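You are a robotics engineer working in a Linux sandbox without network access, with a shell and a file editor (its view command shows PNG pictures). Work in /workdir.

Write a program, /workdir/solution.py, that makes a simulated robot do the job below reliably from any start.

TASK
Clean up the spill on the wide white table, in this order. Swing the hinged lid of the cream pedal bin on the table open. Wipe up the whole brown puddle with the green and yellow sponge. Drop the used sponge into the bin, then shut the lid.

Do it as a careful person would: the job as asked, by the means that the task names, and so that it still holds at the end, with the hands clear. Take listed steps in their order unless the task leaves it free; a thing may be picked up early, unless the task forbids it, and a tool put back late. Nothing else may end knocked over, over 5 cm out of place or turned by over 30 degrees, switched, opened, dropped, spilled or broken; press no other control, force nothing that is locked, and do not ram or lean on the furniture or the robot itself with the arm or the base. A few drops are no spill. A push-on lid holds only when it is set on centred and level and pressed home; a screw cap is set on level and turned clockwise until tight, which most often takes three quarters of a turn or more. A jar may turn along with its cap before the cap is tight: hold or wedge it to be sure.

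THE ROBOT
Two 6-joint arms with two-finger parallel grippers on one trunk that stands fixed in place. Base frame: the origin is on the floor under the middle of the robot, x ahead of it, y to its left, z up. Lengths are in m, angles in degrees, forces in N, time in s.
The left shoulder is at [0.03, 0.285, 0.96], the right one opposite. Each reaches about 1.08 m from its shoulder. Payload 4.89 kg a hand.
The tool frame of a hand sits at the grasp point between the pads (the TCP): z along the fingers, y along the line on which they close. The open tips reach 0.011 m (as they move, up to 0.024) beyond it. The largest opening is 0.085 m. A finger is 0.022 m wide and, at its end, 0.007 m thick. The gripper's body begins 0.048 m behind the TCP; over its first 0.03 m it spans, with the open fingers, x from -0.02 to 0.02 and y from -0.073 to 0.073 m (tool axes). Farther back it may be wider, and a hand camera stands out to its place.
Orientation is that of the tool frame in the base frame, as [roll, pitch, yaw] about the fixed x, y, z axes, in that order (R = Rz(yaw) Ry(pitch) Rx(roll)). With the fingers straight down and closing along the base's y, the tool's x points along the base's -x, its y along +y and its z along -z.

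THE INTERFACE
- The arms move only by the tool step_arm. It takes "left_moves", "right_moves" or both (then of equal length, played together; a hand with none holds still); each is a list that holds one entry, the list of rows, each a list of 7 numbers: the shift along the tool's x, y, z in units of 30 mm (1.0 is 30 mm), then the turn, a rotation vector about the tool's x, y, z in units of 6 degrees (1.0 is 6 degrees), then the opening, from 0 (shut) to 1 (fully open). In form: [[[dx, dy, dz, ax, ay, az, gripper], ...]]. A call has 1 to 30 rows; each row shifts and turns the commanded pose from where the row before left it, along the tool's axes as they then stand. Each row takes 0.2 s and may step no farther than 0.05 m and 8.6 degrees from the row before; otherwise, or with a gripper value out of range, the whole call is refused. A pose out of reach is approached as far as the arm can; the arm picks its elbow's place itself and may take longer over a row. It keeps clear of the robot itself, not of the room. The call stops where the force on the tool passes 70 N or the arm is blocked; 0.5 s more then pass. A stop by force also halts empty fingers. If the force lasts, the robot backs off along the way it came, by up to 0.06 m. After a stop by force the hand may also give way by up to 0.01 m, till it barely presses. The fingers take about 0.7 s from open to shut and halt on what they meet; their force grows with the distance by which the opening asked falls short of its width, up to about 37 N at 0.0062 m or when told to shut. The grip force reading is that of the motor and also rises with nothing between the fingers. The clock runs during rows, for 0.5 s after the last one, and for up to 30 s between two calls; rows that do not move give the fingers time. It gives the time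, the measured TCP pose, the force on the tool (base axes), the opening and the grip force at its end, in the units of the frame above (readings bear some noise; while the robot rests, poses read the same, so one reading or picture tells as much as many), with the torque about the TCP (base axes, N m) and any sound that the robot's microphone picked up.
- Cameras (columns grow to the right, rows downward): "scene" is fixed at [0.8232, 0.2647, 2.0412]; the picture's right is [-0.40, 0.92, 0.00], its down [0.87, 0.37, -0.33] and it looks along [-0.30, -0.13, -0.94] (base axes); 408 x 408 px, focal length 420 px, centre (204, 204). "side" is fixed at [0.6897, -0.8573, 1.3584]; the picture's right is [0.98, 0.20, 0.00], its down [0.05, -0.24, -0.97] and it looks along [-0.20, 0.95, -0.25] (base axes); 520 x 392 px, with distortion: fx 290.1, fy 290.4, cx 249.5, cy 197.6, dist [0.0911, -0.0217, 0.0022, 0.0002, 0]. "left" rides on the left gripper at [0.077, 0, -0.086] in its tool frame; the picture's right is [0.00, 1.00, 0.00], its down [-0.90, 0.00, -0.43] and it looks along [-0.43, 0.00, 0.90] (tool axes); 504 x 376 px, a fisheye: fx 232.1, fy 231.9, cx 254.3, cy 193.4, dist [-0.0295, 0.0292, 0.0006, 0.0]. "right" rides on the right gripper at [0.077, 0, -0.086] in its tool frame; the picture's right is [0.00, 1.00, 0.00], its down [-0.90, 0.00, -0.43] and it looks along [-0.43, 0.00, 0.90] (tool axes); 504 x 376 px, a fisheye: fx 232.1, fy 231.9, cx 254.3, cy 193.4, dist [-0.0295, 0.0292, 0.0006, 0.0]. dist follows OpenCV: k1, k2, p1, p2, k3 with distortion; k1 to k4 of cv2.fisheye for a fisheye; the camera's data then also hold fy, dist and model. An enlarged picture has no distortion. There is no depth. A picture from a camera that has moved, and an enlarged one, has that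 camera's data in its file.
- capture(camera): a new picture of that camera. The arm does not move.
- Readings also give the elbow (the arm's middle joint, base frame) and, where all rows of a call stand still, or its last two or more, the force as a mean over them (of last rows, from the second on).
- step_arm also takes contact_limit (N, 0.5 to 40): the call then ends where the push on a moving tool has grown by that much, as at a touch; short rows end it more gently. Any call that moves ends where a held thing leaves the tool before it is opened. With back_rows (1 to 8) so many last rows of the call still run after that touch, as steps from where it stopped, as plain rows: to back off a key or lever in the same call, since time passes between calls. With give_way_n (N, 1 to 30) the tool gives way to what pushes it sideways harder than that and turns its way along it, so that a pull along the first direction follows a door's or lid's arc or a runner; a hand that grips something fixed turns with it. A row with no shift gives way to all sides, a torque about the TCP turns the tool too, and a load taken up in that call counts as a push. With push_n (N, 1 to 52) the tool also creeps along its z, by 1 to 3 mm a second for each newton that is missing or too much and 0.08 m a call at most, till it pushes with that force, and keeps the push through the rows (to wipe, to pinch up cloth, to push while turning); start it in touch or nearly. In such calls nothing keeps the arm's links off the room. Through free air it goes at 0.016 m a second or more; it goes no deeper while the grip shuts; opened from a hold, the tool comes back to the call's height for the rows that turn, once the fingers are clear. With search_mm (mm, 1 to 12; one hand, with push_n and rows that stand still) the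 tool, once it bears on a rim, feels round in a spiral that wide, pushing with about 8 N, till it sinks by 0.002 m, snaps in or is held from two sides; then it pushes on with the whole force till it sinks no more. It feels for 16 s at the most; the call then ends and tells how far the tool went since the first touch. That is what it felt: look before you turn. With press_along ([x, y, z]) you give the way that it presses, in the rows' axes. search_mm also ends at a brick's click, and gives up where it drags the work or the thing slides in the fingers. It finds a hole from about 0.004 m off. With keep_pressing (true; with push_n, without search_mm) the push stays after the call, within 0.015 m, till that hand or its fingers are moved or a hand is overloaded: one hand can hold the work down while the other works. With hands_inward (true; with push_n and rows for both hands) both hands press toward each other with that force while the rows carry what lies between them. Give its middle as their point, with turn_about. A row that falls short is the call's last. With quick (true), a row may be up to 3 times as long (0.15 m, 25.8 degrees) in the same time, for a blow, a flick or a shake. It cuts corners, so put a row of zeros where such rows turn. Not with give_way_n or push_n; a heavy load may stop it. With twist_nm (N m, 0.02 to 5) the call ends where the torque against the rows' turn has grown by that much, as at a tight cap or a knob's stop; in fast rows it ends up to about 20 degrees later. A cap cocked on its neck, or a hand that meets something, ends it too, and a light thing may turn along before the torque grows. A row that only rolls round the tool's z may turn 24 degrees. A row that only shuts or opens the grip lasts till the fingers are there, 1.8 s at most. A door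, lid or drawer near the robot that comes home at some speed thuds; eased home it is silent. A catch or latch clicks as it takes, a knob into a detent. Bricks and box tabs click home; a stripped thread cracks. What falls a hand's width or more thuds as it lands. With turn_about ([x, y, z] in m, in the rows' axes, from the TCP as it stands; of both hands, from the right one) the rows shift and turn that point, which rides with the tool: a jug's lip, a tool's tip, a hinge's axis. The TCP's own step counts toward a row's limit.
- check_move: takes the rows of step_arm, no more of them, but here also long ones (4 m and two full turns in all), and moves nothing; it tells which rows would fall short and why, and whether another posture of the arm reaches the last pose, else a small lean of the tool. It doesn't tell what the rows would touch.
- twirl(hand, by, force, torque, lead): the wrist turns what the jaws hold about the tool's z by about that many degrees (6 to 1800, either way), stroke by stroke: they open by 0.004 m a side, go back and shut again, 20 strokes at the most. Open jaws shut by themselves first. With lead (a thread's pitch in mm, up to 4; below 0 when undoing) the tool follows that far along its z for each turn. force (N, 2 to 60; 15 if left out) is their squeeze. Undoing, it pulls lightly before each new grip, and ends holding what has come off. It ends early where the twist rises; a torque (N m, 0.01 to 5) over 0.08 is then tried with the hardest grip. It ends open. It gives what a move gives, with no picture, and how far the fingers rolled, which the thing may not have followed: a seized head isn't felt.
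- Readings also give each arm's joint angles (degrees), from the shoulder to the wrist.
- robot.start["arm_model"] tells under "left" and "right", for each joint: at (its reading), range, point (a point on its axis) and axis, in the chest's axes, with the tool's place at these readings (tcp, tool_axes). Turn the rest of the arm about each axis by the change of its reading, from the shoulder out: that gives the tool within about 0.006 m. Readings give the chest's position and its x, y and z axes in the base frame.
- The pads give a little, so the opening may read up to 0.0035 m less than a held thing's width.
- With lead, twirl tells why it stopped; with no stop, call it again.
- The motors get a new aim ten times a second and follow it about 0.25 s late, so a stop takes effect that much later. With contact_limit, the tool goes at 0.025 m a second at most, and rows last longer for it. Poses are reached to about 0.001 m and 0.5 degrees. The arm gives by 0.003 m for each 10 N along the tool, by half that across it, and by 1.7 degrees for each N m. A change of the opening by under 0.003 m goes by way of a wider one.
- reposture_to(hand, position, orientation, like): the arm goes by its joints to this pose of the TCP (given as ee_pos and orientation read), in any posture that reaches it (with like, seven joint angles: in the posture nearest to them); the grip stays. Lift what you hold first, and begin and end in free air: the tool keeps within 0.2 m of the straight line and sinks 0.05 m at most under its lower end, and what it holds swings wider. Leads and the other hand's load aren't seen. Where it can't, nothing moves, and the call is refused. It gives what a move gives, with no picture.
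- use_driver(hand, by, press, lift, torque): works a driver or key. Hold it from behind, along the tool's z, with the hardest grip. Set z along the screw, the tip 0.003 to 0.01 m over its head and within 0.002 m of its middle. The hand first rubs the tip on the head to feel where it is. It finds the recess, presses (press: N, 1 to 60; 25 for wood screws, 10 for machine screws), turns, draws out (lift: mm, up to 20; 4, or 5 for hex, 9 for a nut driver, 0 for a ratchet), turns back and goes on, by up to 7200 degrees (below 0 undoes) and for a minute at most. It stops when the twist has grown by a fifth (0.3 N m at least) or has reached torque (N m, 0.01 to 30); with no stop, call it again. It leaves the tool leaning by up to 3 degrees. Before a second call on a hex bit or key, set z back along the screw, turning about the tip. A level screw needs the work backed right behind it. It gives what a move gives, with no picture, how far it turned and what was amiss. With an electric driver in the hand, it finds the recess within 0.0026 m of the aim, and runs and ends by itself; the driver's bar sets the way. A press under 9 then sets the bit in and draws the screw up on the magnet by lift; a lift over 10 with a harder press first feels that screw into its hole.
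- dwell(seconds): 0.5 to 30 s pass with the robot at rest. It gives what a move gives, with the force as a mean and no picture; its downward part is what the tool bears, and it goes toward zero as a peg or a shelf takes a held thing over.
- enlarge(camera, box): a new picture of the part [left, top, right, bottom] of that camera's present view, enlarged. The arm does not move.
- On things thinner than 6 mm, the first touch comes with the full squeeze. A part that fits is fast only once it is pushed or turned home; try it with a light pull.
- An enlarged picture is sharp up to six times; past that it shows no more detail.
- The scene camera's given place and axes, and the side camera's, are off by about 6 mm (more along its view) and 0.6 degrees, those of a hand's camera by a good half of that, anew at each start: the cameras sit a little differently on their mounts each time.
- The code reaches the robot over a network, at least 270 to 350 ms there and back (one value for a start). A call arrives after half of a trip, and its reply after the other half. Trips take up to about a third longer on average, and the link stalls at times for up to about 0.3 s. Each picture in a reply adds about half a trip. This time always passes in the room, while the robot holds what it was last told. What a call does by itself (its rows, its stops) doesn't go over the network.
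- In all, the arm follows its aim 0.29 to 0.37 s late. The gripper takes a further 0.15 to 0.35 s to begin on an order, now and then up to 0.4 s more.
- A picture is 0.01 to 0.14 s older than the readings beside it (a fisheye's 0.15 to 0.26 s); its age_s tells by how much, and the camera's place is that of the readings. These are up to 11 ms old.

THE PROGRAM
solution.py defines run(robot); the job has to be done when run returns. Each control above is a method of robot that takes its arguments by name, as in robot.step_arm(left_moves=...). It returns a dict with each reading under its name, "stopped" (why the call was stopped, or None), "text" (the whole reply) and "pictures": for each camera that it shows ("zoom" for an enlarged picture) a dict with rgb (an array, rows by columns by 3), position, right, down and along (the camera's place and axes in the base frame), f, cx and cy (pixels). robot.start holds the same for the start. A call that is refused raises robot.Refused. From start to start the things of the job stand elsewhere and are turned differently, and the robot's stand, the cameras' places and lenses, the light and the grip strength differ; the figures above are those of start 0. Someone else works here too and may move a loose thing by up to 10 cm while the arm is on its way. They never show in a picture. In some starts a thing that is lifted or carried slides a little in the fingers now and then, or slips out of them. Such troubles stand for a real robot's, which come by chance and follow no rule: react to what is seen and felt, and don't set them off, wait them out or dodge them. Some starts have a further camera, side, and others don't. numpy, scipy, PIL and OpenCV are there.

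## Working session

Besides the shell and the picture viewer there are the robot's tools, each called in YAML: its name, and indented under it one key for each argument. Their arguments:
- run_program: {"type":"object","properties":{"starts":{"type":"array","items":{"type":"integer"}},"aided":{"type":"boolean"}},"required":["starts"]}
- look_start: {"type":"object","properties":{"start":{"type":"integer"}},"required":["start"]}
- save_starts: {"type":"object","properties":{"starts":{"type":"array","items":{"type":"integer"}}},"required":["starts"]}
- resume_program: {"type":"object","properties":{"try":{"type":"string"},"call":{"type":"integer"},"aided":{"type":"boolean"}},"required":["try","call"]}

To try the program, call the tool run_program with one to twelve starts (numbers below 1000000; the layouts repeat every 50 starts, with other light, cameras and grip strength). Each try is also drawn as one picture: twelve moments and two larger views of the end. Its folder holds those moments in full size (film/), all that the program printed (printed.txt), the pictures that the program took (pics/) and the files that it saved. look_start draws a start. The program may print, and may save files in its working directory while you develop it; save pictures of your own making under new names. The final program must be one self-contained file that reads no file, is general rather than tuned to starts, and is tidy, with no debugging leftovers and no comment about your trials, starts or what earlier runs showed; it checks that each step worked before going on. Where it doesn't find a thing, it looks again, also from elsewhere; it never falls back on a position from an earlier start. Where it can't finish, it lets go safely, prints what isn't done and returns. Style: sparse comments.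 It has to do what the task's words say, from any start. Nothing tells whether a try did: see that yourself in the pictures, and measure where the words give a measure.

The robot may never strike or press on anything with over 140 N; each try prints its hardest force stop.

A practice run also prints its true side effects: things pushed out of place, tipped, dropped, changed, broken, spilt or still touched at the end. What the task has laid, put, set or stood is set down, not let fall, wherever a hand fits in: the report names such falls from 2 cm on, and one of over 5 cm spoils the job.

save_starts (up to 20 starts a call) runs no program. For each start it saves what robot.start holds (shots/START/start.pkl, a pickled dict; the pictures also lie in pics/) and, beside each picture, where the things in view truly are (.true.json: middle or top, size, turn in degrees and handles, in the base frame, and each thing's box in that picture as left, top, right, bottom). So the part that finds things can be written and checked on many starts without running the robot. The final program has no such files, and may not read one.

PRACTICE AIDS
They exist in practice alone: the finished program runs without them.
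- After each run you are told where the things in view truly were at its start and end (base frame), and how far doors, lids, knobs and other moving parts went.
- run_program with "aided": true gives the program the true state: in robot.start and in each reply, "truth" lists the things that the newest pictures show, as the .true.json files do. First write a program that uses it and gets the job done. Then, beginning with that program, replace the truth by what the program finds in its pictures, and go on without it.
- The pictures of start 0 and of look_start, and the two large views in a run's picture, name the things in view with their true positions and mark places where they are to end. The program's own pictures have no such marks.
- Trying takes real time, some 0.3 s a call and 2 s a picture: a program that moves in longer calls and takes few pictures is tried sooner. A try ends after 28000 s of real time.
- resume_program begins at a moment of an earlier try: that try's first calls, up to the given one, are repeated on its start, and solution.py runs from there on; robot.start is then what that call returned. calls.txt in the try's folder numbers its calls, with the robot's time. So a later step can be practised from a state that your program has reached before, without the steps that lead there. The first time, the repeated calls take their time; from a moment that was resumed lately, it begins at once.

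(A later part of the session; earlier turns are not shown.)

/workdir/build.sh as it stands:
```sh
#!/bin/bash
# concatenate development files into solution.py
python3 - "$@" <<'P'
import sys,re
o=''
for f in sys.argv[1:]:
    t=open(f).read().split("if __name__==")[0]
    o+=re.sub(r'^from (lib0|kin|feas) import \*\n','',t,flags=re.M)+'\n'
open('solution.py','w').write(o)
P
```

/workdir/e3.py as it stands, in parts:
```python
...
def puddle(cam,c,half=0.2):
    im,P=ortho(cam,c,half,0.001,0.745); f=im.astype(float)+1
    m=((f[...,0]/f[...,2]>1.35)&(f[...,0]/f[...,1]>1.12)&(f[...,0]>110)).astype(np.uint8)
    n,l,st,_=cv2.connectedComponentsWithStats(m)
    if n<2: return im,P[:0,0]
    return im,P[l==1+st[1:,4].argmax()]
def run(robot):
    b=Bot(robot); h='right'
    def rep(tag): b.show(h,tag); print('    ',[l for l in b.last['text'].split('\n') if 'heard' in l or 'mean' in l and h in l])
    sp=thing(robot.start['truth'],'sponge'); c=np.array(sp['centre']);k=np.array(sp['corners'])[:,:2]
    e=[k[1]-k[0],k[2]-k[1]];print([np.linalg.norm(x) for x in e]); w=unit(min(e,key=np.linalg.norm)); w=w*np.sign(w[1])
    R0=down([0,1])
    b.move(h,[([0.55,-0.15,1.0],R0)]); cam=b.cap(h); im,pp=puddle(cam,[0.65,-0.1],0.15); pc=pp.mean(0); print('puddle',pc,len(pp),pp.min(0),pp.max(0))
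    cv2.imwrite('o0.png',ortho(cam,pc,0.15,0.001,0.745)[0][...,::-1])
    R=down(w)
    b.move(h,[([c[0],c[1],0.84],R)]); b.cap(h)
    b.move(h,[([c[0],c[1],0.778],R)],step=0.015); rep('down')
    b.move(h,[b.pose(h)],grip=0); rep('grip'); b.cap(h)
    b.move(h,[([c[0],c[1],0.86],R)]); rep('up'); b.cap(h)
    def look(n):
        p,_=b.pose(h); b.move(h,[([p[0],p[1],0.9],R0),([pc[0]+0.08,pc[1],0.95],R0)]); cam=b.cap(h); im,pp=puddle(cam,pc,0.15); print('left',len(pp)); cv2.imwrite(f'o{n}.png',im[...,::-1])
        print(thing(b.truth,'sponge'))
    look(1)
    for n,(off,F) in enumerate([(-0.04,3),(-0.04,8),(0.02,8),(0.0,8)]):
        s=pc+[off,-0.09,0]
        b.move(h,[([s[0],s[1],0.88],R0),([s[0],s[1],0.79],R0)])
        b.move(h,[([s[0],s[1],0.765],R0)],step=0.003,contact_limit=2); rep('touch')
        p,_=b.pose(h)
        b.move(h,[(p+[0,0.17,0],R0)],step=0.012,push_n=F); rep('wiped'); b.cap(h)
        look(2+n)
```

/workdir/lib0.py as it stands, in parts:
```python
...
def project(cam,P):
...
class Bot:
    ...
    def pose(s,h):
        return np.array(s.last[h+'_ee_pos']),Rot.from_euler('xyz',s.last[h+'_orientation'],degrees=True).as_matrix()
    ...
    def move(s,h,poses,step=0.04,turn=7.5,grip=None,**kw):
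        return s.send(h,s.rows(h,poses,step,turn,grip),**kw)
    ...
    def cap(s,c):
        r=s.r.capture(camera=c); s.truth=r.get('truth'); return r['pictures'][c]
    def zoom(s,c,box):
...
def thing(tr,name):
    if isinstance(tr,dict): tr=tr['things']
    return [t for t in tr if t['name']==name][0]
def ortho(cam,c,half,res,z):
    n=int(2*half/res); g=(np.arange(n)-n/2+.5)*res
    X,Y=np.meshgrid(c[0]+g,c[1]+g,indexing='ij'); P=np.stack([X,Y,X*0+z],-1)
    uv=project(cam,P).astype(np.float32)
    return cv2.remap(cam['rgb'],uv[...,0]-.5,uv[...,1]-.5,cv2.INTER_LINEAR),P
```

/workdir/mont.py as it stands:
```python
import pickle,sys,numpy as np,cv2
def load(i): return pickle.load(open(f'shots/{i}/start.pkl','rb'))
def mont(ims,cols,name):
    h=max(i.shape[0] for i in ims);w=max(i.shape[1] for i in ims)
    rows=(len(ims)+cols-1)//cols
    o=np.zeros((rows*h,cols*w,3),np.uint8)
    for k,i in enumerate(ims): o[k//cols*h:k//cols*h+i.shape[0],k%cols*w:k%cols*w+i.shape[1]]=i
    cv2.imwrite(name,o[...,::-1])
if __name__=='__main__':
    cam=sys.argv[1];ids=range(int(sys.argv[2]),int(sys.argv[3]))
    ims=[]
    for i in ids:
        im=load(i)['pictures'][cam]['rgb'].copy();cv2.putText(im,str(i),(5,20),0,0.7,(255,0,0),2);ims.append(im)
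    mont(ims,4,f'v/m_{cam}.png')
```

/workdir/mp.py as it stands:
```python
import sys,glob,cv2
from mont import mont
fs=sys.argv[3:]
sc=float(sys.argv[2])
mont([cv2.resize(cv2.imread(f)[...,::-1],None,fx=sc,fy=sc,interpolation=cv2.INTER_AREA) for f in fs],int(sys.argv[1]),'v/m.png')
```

run_program:
  starts: [4]
  aided: true

```text
start 4: the program ran to its end; ended at 64 s after 35 calls; force stops 0; side effects: sponge is still touched; picture: runs/005_start4/film.png
truly, at the start (base frame, m): pedal bin lid middle [0.637, 0.373, 1.108], turned to -0.0 degrees (shut 0.0, open 94.0); sponge middle [0.855, -0.173, 0.761]; pedal bin middle [0.638, 0.373, 0.917], turned -67.0 degrees
truly, at the end (base frame, m): pedal bin lid middle [0.637, 0.373, 1.108], turned to -0.0 degrees (shut 0.0, open 94.0); sponge middle [0.739, -0.021, 0.894]; pedal bin middle [0.638, 0.373, 0.917], turned -67.0 degrees; stirring stick middle [0.847, 0.163, 0.746], turned 25.0 degrees; stirring stick middle [0.862, 0.17, 0.746], turned 25.0 degrees; bangle middle [1.011, 0.001, 0.762], turned 37.0 degrees; bangle middle [1.011, 0.001, 0.754], turned 56.0 degrees; boxwood posy middle [1.034, 0.154, 0.88], turned 0.0 degrees; jet lighter trigger middle [0.963, -0.287, 0.856], slid to -0.0 (shut 0.0, open 0.002); ribbed vase middle [1.039, 0.139, 0.807], turned 0.0 degrees; jet lighter middle [0.978, -0.286, 0.799], turned 93.0 degrees; bead bracelet middle [1.069, 0.054, 0.754], turned 30.0 degrees; long china tray middle [1.039, 0.159, 0.756], turned 0.0 degrees; bead bracelet middle [1.039, 0.234, 0.754], turned 8.0 degrees; pedal middle [0.5, 0.315, 0.784], turned to -0.0 degrees (shut 0.0, open 6.0)
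truly, parts that move: pedal bin lid turns from 0 (shut) to 94 (open) degrees: -0 at the start, -0 to -0 on the way, -0 at the end; jet lighter trigger slides from 0 (shut) to 2 (open) mm: -0 at the start, -0 to -0 on the way, -0 at the end; pedal turns from 0 (shut) to 6 (open) degrees: -0 at the start, -0 to -0 on the way, -0 at the end
7]) ('orientation', [179.9, -0.1, -179.9]) ('ft_force', [0.0, -2.6, 1.9]) ('moment', [-0.22, -0.04, -0.03]) ('opening', 0.0035) ('grip_force', 13.8) ('joint angles', [29.6, 45.8, 0.0, 78.8, 124.5, 89.8, 29.5]) None
     []
left 8070
{'name': 'sponge', 'centre': [0.747, -0.018, 0.898], 'corners': [[0.791, 0.006, 0.874], [0.702, 0.008, 0.88], [0.704, -0.043, 0.922], [0.793, -0.045, 0.915]], 'top_z': 0.935}
STOP stopped in row 3 (right hand): the force on the tool changed by as much as was asked; the commanded pose now lies on the row's line, as far along as the tool got
touch t 45.2 ('ee_pos', [0.6859, -0.114, 0.7968]) ('orientation', [-179.4, 0.3, -179.9]) ('ft_force', [-0.7, -3.4, 8.8]) ('moment', [-0.04, 0.05, 0.03]) ('opening', 0.0038) ('grip_force', 13.2) ('joint angles', [15.2, 40.6, 0.0, 87.9, 128.7, 90.6, 15.1]) stopped in row 3 (right hand): the force on the tool changed by as much as was asked; the commanded pose now lies on the row's line, as far along as the tool got
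     []
wiped t 49.2 ('ee_pos', [0.6844, 0.0566, 0.7913]) ('orientation', [179.8, -0.4, 179.6]) ('ft_force', [-0.9, -2.9, 2.1]) ('moment', [-0.2, -0.01, 0.03]) ('opening', 0.0038) ('grip_force', 13.5) ('joint angles', [27.4, 51.5, 0.0, 67.6, 118.9, 89.6, 27.8]) None
     []
left 5599
{'name': 'sponge', 'centre': [0.743, -0.022, 0.897], 'corners': [[0.788, -0.002, 0.878], [0.696, 0.001, 0.88], [0.699, -0.042, 0.917], [0.791, -0.045, 0.915]], 'top_z': 0.937}
STOP stopped in row 3 (right hand): the force on the tool changed by as much as was asked; the commanded pose now lies on the row's line, as far along as the tool got
touch t 56.5 ('ee_pos', [0.6686, -0.1135, 0.7982]) ('orientation', [-179.7, 0.5, -180.0]) ('ft_force', [-0.8, -2.3, 11.5]) ('moment', [-0.07, 0.02, 0.0]) ('opening', 0.003) ('grip_force', 12.5) ('joint angles', [15.5, 38.8, 0.0, 91.1, 130.3, 90.5, 15.5]) stopped in row 3 (right hand): the force on the tool changed by as much as was asked; the commanded pose now lies on the row's line, as far along as the tool got
     []
wiped t 60.5 ('ee_pos', [0.6673, 0.0572, 0.7899]) ('orientation', [-179.8, -0.4, -179.9]) ('ft_force', [-0.5, -2.9, 1.7]) ('moment', [-0.26, 0.02, 0.02]) ('opening', 0.003) ('grip_force', 13.2) ('joint angles', [28.2, 50.0, 0.0, 70.7, 120.3, 90.0, 28.1]) None
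     []
left 6011
{'name': 'sponge', 'centre': [0.739, -0.021, 0.894], 'corners': [[0.691, 0.005, 0.883], [0.696, -0.038, 0.918], [0.787, -0.047, 0.904], [0.782, -0.004, 0.869]], 'top_z': 0.937}
```

```bash
cd /workdir; cat > pr.sh <<'E'
#!/bin/bash
sed -e "s/('//g; s/',//g; s/)//g; s/stopped in row.*changed by as much.*/TOUCH/" $1/printed.txt | cut -c1-${2:-260}
E
chmod +x pr.sh; ./pr.sh runs/005_start4 | head -22; ls runs/005_start4;  python3 mp.py 4 0.8 $(ls runs/005_start4/pics/*right.png | grep -v 000_| head -8) runs/005_start4/o[0234].png
```

```text
[np.float64(0.060108235708594825, np.float64(0.08980534505250784]
puddle [ 0.66626841 -0.02303862  0.745     ] 8882 [ 0.6105 -0.0725  0.745 ] [0.7255 0.0305 0.745 ]
down t 8.1 ee_pos [0.8539, -0.1726, 0.7777] orientation [179.8, 0.0, 134.3] ft_force [-0.3, 0.0, 0.5] moment [0.01, 0.0, -0.01] opening 0.0851 grip_force 0.2 joint angles [8.0, 58.6, 0.0, 55.7, 114.5, 89.9, 53.7] None
     []
grip t 11.2 ee_pos [0.8543, -0.1728, 0.7831] orientation [179.5, 0.3, 134.4] ft_force [0.0, 0.4, 11.1] moment [0.0, 0.04, 0.0] opening 0.0211 grip_force 23.8 joint angles [8.0, 58.2, 0.0, 56.0, 114.7, 89.9, 53.6] None
     ['right_mean force: [-0.29, 0.09, 5.82]']
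up t 13.8 ee_pos [0.8536, -0.1738, 0.8554] orientation [-179.6, -0.2, 134.4] ft_force [0.7, -0.4, -0.1] moment [0.03, 0.0, 0.01] opening 0.0235 grip_force 16.0 joint angles [8.0, 54.4, 0.0, 51.8, 105.7, 90.0, 53.5] None
     []
left 8794
{'name': 'sponge 'centre': [0.748, -0.016, 0.912], 'corners': [[0.709, 0.017, 0.898], [0.706, -0.047, 0.909], [0.786, -0.052, 0.909], [0.789, 0.013, 0.9]], 'top_z': 0.936}
STOP TOUCH
touch t 22.3 ee_pos [0.6301, -0.1149, 0.7919] orientation [-179.8, 0.2, -179.8] ft_force [0.1, -4.5, 6.5] moment [-0.05, 0.02, 0.04] opening 0.0052 grip_force 15.5 joint angles [16.3, 35.8, 0.0, 97.9, 133.9, 90.2, 16.1] TOUCH
     []
wiped t 26.3 ee_pos [0.6282, 0.0569, 0.8025] orientation [-179.6, 0.1, -179.8] ft_force [0.2, -2.5, 1.8] moment [-0.19, 0.02, 0.0] opening 0.005 grip_force 14.6 joint angles [29.7, 45.3, 0.0, 77.8, 123.0, 90.4, 29.5] None
     []
left 3817
{'name': 'sponge 'centre': [0.75, -0.015, 0.9], 'corners': [[0.707, 0.016, 0.885], [0.704, -0.042, 0.915], [0.793, -0.046, 0.915], [0.796, 0.012, 0.886]], 'top_z': 0.934}
STOP TOUCH
touch t 33.9 ee_pos [0.6269, -0.1162, 0.792] orientation [-179.4, 0.0, 179.8] ft_force [-0.8, -4.8, 7.1] moment [-0.03, 0.04, -0.01] opening 0.0046 grip_force 14.6 joint angles [16.4, 35.6, 0.0, 98.2, 133.6, 90.5, 16.6] TOUCH
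     []
wiped t 37.9 ee_pos [0.626, 0.0557, 0.7917] orientation [179.9, -0.1, -179.9] ft_force [0.0, -2.6, 1.9] moment [-0.22, -0.04, -0.03] opening 0.0035 grip_force 13.8 joint angles [29.6, 45.8, 0.0, 78.8, 124.5, 89.8, 29.5] None
     []
calls.txt
film
film.png
o0.png
o1.png
o2.png
o3.png
o4.png
o5.png
pics
printed.txt
solution.py
```

View /workdir/v/m.png

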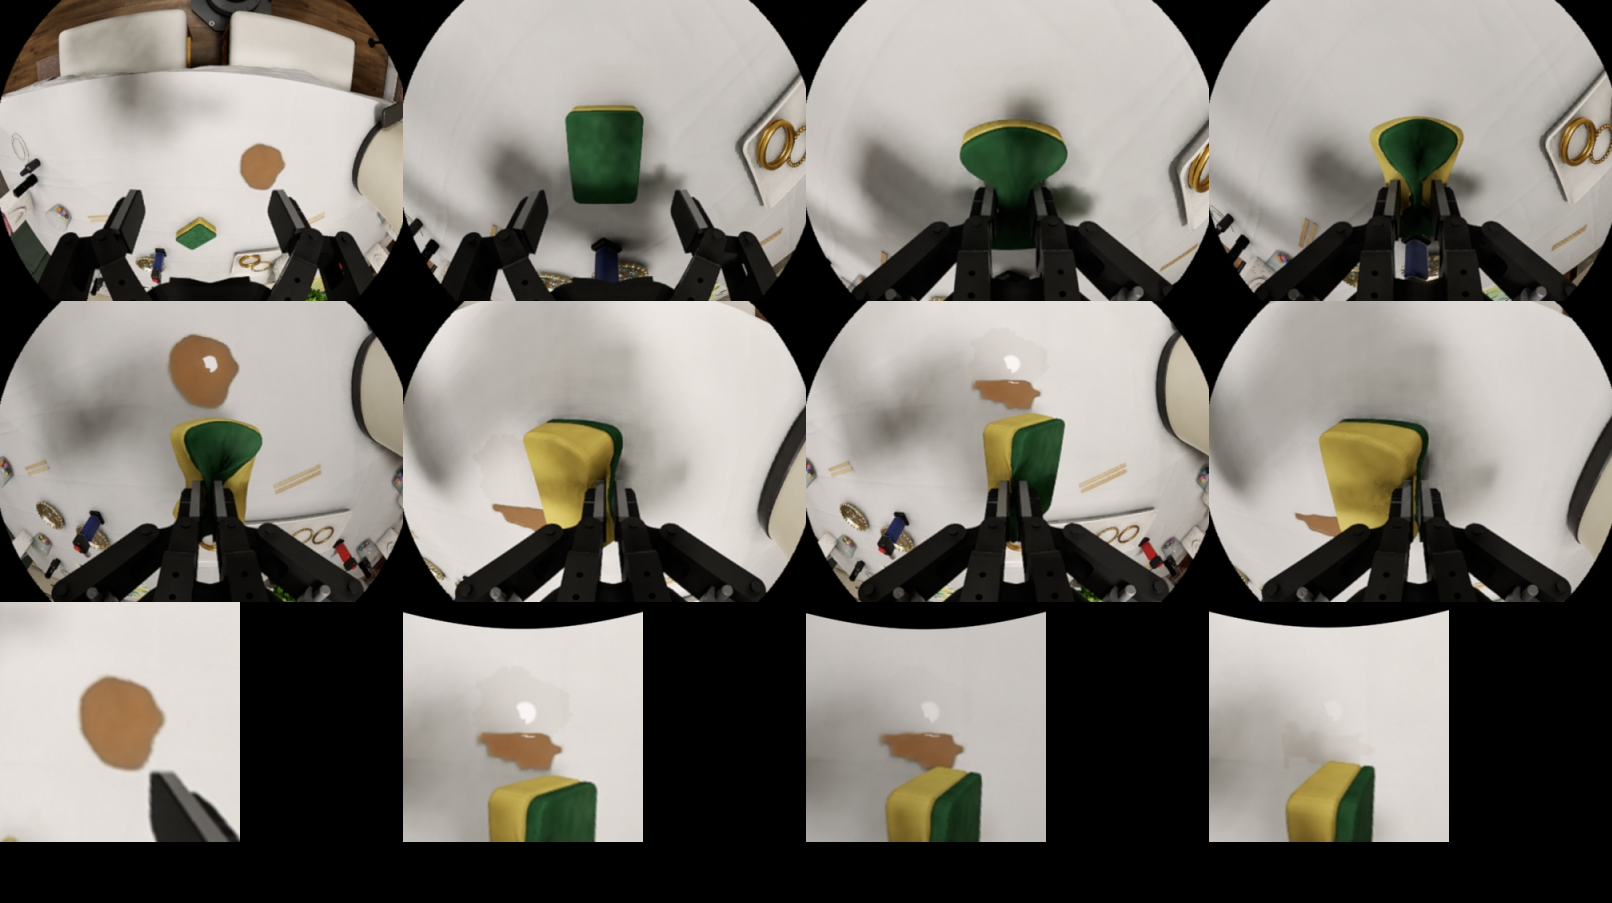

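```bash
cd /workdir; python3 - <<'E'
s=open('e3.py').read()
s=s[:s.index("    b.move(h,[([c[0],c[1],0.778],R)]")]+'''    b.move(h,[([c[0],c[1],0.775],R)],step=0.015); rep('down')
    for g in (0.06,0.054,0.048,0.042):
        b.move(h,[b.pose(h)]*3,grip=g/0.085); rep(f'grip {g}')
    b.cap(h)
    b.move(h,[([c[0],c[1],0.86],R)]); rep('up'); b.cap(h)
    def look(n):
        p,_=b.pose(h); b.move(h,[([p[0],p[1],0.9],R0),([pc[0]+0.11,pc[1],0.95],R0)]); cam=b.cap(h); im,pp=puddle(cam,pc,0.15); print('left',len(pp)); cv2.imwrite(f'o{n}.png',im[...,::-1])
        print(thing(b.truth,'sponge')); rep('look')
    look(1)
    for n,(off,dr,F) in enumerate([([-0.06,-0.09],[0,0.17],0),([-0.06,-0.05],[0.17,0],2),([0.06,-0.09],[0,0.17],2),([0,0.09],[0,-0.17],5)]):
        s=pc+[*off,0]
        b.move(h,[([s[0],s[1],0.88],R0),([s[0],s[1],0.785],R0)])
        b.move(h,[([s[0],s[1],0.770],R0)],step=0.001,contact_limit=1.5); rep('touch')
        p,_=b.pose(h)
        b.move(h,[(p+[*dr,0],R0)],step=0.012,**({'push_n':F} if F else {})); rep('wiped'); b.cap(h)
        look(2+n)
'''
open('e4.py','w').write(s)
E
./build.sh lib0.py kin.py e4.py
```

```text
(no output)
```

run_program:
  starts: [4]
  aided: true

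```text
start 4: the program ran to its end; ended at 72 s after 38 calls; force stops 0; side effects: sponge is still touched; picture: runs/006_start4/film.png
truly, at the start (base frame, m): pedal bin lid middle [0.637, 0.373, 1.108], turned to -0.0 degrees (shut 0.0, open 94.0); sponge middle [0.855, -0.173, 0.761]; pedal bin middle [0.638, 0.373, 0.917], turned -67.0 degrees
truly, at the end (base frame, m): pedal bin lid middle [0.637, 0.373, 1.108], turned to -0.0 degrees (shut 0.0, open 94.0); sponge middle [0.78, -0.024, 0.929]; pedal bin middle [0.638, 0.373, 0.917], turned -67.0 degrees; stirring stick middle [0.847, 0.163, 0.746], turned 25.0 degrees; stirring stick middle [0.862, 0.17, 0.746], turned 25.0 degrees; bangle middle [1.011, 0.001, 0.762], turned 37.0 degrees; boxwood posy middle [1.034, 0.154, 0.88], turned 0.0 degrees; bangle middle [1.011, 0.001, 0.754], turned 56.0 degrees; jet lighter trigger middle [0.963, -0.287, 0.856], slid to -0.0 (shut 0.0, open 0.002); ribbed vase middle [1.039, 0.139, 0.807], turned 0.0 degrees; jet lighter middle [0.978, -0.286, 0.799], turned 93.0 degrees; bead bracelet middle [1.069, 0.054, 0.754], turned 30.0 degrees; long china tray middle [1.039, 0.159, 0.756], turned 0.0 degrees; bead bracelet middle [1.039, 0.234, 0.754], turned 8.0 degrees; flower charm middle [1.041, -0.314, 0.75], turned 38.0 degrees
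truly, parts that move: pedal bin lid turns from 0 (shut) to 94 (open) degrees: -0 at the start, -0 to -0 on the way, -0 at the end; jet lighter trigger slides from 0 (shut) to 2 (open) mm: -0 at the start, -0 to -0 on the way, -0 at the end; pedal turns from 0 (shut) to 6 (open) degrees: -0 at the start, -0 to -0 on the way, -0 at the end
now lies on the row's line, as far along as the tool got
touch t 52.6 ('ee_pos', [0.7246, -0.1125, 0.7812]) ('orientation', [180.0, 0.0, 179.8]) ('ft_force', [-0.3, -0.4, 1.3]) ('moment', [-0.01, -0.03, -0.03]) ('opening', 0.0443) ('grip_force', 6.3) ('joint angles', [14.3, 45.8, 0.0, 80.7, 126.5, 90.0, 14.5]) stopped in row 8 (right hand): the force on the tool changed by as much as was asked; the commanded pose now lies on the row's line, as far along as the tool got
     []
wiped t 56.5 ('ee_pos', [0.7239, 0.0571, 0.7802]) ('orientation', [179.9, 0.3, -179.7]) ('ft_force', [0.0, -1.6, 0.7]) ('moment', [-0.08, -0.01, 0.03]) ('opening', 0.0443) ('grip_force', 6.3) ('joint angles', [26.3, 56.4, 0.0, 59.9, 116.6, 90.0, 26.0]) None
     []
left 1918
{'name': 'sponge', 'centre': [0.778, -0.023, 0.929], 'corners': [[0.822, 0.008, 0.916], [0.735, 0.008, 0.916], [0.736, -0.054, 0.917], [0.822, -0.054, 0.916]], 'top_z': 0.948}
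look t 59.2 ('ee_pos', [0.7771, -0.0227, 0.9495]) ('orientation', [179.8, -0.2, 179.8]) ('ft_force', [0.3, 0.8, -1.0]) ('moment', [-0.04, 0.04, 0.01]) ('opening', 0.0443) ('grip_force', 6.2) ('joint angles', [19.5, 48.9, 0.0, 48.1, 96.8, 89.7, 19.7]) None
     []
STOP stopped in row 6 (right hand): the force on the tool changed by as much as was asked; the commanded pose now lies on the row's line, as far along as the tool got
touch t 64.2 ('ee_pos', [0.6668, 0.0661, 0.7818]) ('orientation', [-180.0, 0.0, -179.7]) ('ft_force', [-0.8, 0.0, 1.2]) ('moment', [0.0, 0.03, -0.04]) ('opening', 0.0443) ('grip_force', 6.3) ('joint angles', [28.8, 51.1, 0.0, 70.1, 121.2, 90.0, 28.5]) stopped in row 6 (right hand): the force on the tool changed by as much as was asked; the commanded pose now lies on the row's line, as far along as the tool got
     []
wiped t 68.2 ('ee_pos', [0.6659, -0.1013, 0.7765]) ('orientation', [179.9, 0.3, 179.8]) ('ft_force', [0.2, 5.1, 4.8]) ('moment', [0.17, -0.02, 0.03]) ('opening', 0.0446) ('grip_force', 7.5) ('joint angles', [16.4, 41.1, 0.0, 91.0, 132.4, 90.0, 16.6]) None
     []
left 2033
{'name': 'sponge', 'centre': [0.78, -0.024, 0.929], 'corners': [[0.823, 0.007, 0.916], [0.736, 0.007, 0.916], [0.737, -0.056, 0.917], [0.823, -0.055, 0.916]], 'top_z': 0.947}
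look t 71.3 ('ee_pos', [0.7781, -0.0237, 0.9494]) ('orientation', [-179.9, -0.3, 179.8]) ('ft_force', [0.5, 0.0, 1.1]) ('moment', [-0.02, 0.02, 0.03]) ('opening', 0.0439) ('grip_force', 5.7) ('joint angles', [19.5, 49.1, 0.0, 47.6, 96.4, 90.0, 19.7]) None
     []
```

```bash
cd /workdir; R=$(ls -d runs/* | tail -1); ./pr.sh $R | grep -v '^ *\[\]' | sed -e 's/joint angles.*\]//; s/orientation \[[^]]*\]//' | head -52;  python3 mp.py 4 0.7 $(ls $R/pics/*right.png | grep -v 000_| sed -n '3,4p;6p;8p;10p;12,13p') $R/o[12345].png
```

```text
[np.float64(0.060108235708594825, np.float64(0.08980534505250784]
puddle [ 0.66626841 -0.02303862  0.745     ] 8882 [ 0.6105 -0.0725  0.745 ] [0.7255 0.0305 0.745 ]
down t 8.1 ee_pos [0.8543, -0.1735, 0.7743]  ft_force [-0.3, 0.0, 0.5] moment [0.01, 0.0, -0.01] opening 0.0851 grip_force 0.2  None
grip 0.06 t 10.2 ee_pos [0.8541, -0.1728, 0.7748]  ft_force [-0.1, -0.1, 1.3] moment [-0.02, -0.02, 0.0] opening 0.0612 grip_force 3.0  None
     ['right_mean force: [0.23, 0.26, 1.12]']
grip 0.054 t 12.2 ee_pos [0.8538, -0.1733, 0.7756]  ft_force [0.0, 0.9, 2.3] moment [0.05, -0.02, 0.0] opening 0.0534 grip_force 5.6  None
     ['right_mean force: [0.27, 0.44, 3.12]']
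grip 0.048 t 14.2 ee_pos [0.8541, -0.1732, 0.7758]  ft_force [0.1, 1.4, 4.3] moment [-0.01, 0.01, 0.0] opening 0.0499 grip_force 6.6  None
     ['right_mean force: [0.18, 0.56, 4.13]']
grip 0.042 t 16.9 ee_pos [0.854, -0.1732, 0.7767]  ft_force [0.5, 0.6, 5.3] moment [0.06, -0.03, -0.03] opening 0.0447 grip_force 8.2  None
     ['right_mean force: [-0.09, 0.68, 5.02]']
up t 19.0 ee_pos [0.8555, -0.1725, 0.8569]  ft_force [0.4, 0.3, -0.4] moment [0.0, 0.03, -0.01] opening 0.0443 grip_force 6.4  None
left 8642
{'name': 'sponge 'centre': [0.775, -0.023, 0.929], 'corners': [[0.819, 0.008, 0.916], [0.732, 0.008, 0.916], [0.732, -0.055, 0.917], [0.819, -0.055, 0.917]], 'top_z': 0.947}
look t 22.9 ee_pos [0.7745, -0.0235, 0.9492]  ft_force [0.1, 0.3, 0.7] moment [-0.03, 0.0, 0.03] opening 0.0443 grip_force 6.1  None
STOP TOUCH
touch t 28.3 ee_pos [0.6086, -0.1135, 0.7818]  ft_force [0.7, 0.4, 0.5] moment [0.0, -0.01, 0.02] opening 0.0443 grip_force 6.6  TOUCH
wiped t 32.3 ee_pos [0.6077, 0.0562, 0.7817]  ft_force [0.3, -0.4, 0.6] moment [-0.03, 0.02, -0.07] opening 0.0443 grip_force 6.1  None
left 4617
{'name': 'sponge 'centre': [0.777, -0.024, 0.931], 'corners': [[0.82, 0.007, 0.918], [0.733, 0.007, 0.918], [0.734, -0.055, 0.919], [0.82, -0.055, 0.918]], 'top_z': 0.949}
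look t 35.4 ee_pos [0.7759, -0.0239, 0.9508]  ft_force [0.4, -0.4, 0.4] moment [0.01, 0.01, 0.01] opening 0.0443 grip_force 6.0  None
STOP TOUCH
touch t 40.5 ee_pos [0.607, -0.0717, 0.7818]  ft_force [0.6, 0.2, -0.2] moment [0.03, 0.05, 0.0] opening 0.0443 grip_force 6.7  TOUCH
wiped t 44.7 ee_pos [0.7756, -0.0729, 0.7806]  ft_force [-0.9, 0.5, 1.0] moment [0.02, 0.05, 0.01] opening 0.0443 grip_force 7.1  None
left 2846
{'name': 'sponge 'centre': [0.779, -0.023, 0.927], 'corners': [[0.822, 0.008, 0.914], [0.736, 0.008, 0.914], [0.736, -0.055, 0.915], [0.823, -0.054, 0.914]], 'top_z': 0.945}
look t 47.1 ee_pos [0.7783, -0.023, 0.9467]  ft_force [-0.1, 0.9, -0.9] moment [-0.06, 0.02, 0.02] opening 0.0443 grip_force 6.2  None
STOP TOUCH
touch t 52.6 ee_pos [0.7246, -0.1125, 0.7812]  ft_force [-0.3, -0.4, 1.3] moment [-0.01, -0.03, -0.03] opening 0.0443 grip_force 6.3  TOUCH
wiped t 56.5 ee_pos [0.7239, 0.0571, 0.7802]  ft_force [0.0, -1.6, 0.7] moment [-0.08, -0.01, 0.03] opening 0.0443 grip_force 6.3  None
left 1918
{'name': 'sponge 'centre': [0.778, -0.023, 0.929], 'corners': [[0.822, 0.008, 0.916], [0.735, 0.008, 0.916], [0.736, -0.054, 0.917], [0.822, -0.054, 0.916]], 'top_z': 0.948}
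look t 59.2 ee_pos [0.7771, -0.0227, 0.9495]  ft_force [0.3, 0.8, -1.0] moment [-0.04, 0.04, 0.01] opening 0.0443 grip_force 6.2  None
STOP TOUCH
touch t 64.2 ee_pos [0.6668, 0.0661, 0.7818]  ft_force [-0.8, 0.0, 1.2] moment [0.0, 0.03, -0.04] opening 0.0443 grip_force 6.3  TOUCH
wiped t 68.2 ee_pos [0.6659, -0.1013, 0.7765]  ft_force [0.2, 5.1, 4.8] moment [0.17, -0.02, 0.03] opening 0.0446 grip_force 7.5  None
left 2033
{'name': 'sponge 'centre': [0.78, -0.024, 0.929], 'corners': [[0.823, 0.007, 0.916], [0.736, 0.007, 0.916], [0.737, -0.056, 0.917], [0.823, -0.055, 0.916]], 'top_z': 0.947}
look t 71.3 ee_pos [0.7781, -0.0237, 0.9494]  ft_force [0.5, 0.0, 1.1] moment [-0.02, 0.02, 0.03] opening 0.0439 grip_force 5.7  None
```

View /workdir/v/m.png

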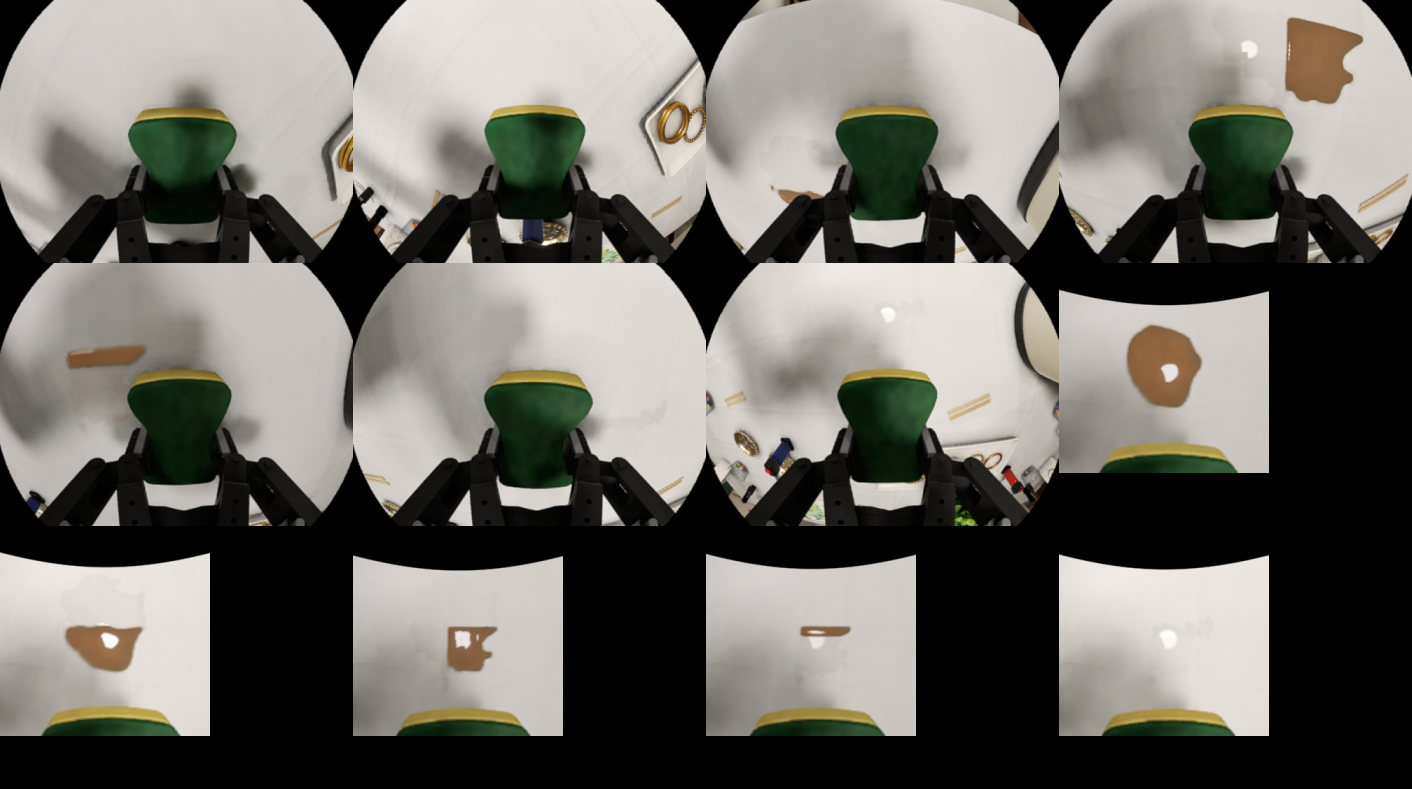

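```bash
cd /workdir; ls -ld --time-style=full-iso runs/*/ runs/*/solution.py | cut -c30-; cat > /tmp/g.py <<'E'
import sys; sys.path.insert(0,'/workdir')
from mont import *
from lib0 import *
from scipy.optimize import least_squares
def tri(obs,x0):
    r=least_squares(lambda P:np.concatenate([project(load(i)['pictures'][c],P)-uv for i,c,uv in obs]),x0);return r.x.round(3),np.abs(r.fun).max().round(1)
def onz(i,c,uv,z):
    cam=load(i)['pictures'][c]
    return least_squares(lambda P:project(cam,[*P,z])-uv,[.5,0]).x.round(3)
print('mast foot',tri([(0,'scene',(235,68)),(0,'side',(90,279)),(2,'side',(238,232))],[0,0,.8]))
print('head',tri([(1,'side',(306,58)),(2,'side',(242,78)),(3,'side',(162,56)),(5,'side',(345,100))],[0,0,1.4]))
print('pole',onz(0,'left',(371,73),0))
print('table corner',onz(0,'left',(407,167),.745),onz(0,'left',(29,166),.745),onz(0,'left',(220,159),.745))
print('plate',onz(0,'scene',(362,187),.8),onz(0,'scene',(388,120),.8))
ims=[]
for i in (0,8,34):
    cam=load(i)['pictures']['left']; im,P=ortho(cam,[0.9,0.1],1.1,0.004,0.745); im=im.copy()[140:420]
    for x in np.arange(0.4,1.5,0.2): cv2.putText(im,'%.1f'%x,(0,int((x+0.2)/.004)-140),0,.4,(255,0,0))
    for y in np.arange(-0.8,1.2,0.2): cv2.putText(im,'|%.1f'%y,(int((y+1.0)/.004),10),0,.4,(255,0,0))
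    ims.append(im)
mont(ims,2,'v/m.png')
E
python3 /tmp/g.py
```

```text
 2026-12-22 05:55:20.287335145 +0000 runs/003_start37/
 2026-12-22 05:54:29.636246684 +0000 runs/003_start37/solution.py
 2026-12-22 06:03:08.631354899 +0000 runs/004_start14/
 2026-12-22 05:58:56.522554626 +0000 runs/004_start14/solution.py
 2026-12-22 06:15:00.139384909 +0000 runs/005_start4/
 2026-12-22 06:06:01.330558702 +0000 runs/005_start4/solution.py
 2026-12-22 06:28:19.095418608 +0000 runs/006_start4/
 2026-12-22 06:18:10.540337043 +0000 runs/006_start4/solution.py
mast foot (array([-0.09 , -0.007,  0.788]), np.float64(3.1))
head (array([-0.061,  0.003,  1.513]), np.float64(21.3))
pole [0.046 1.032]
table corner [0.49  0.868] [ 0.454 -0.958] [0.477 0.105]
plate [0.174 0.531] [-0.095  0.543]
```

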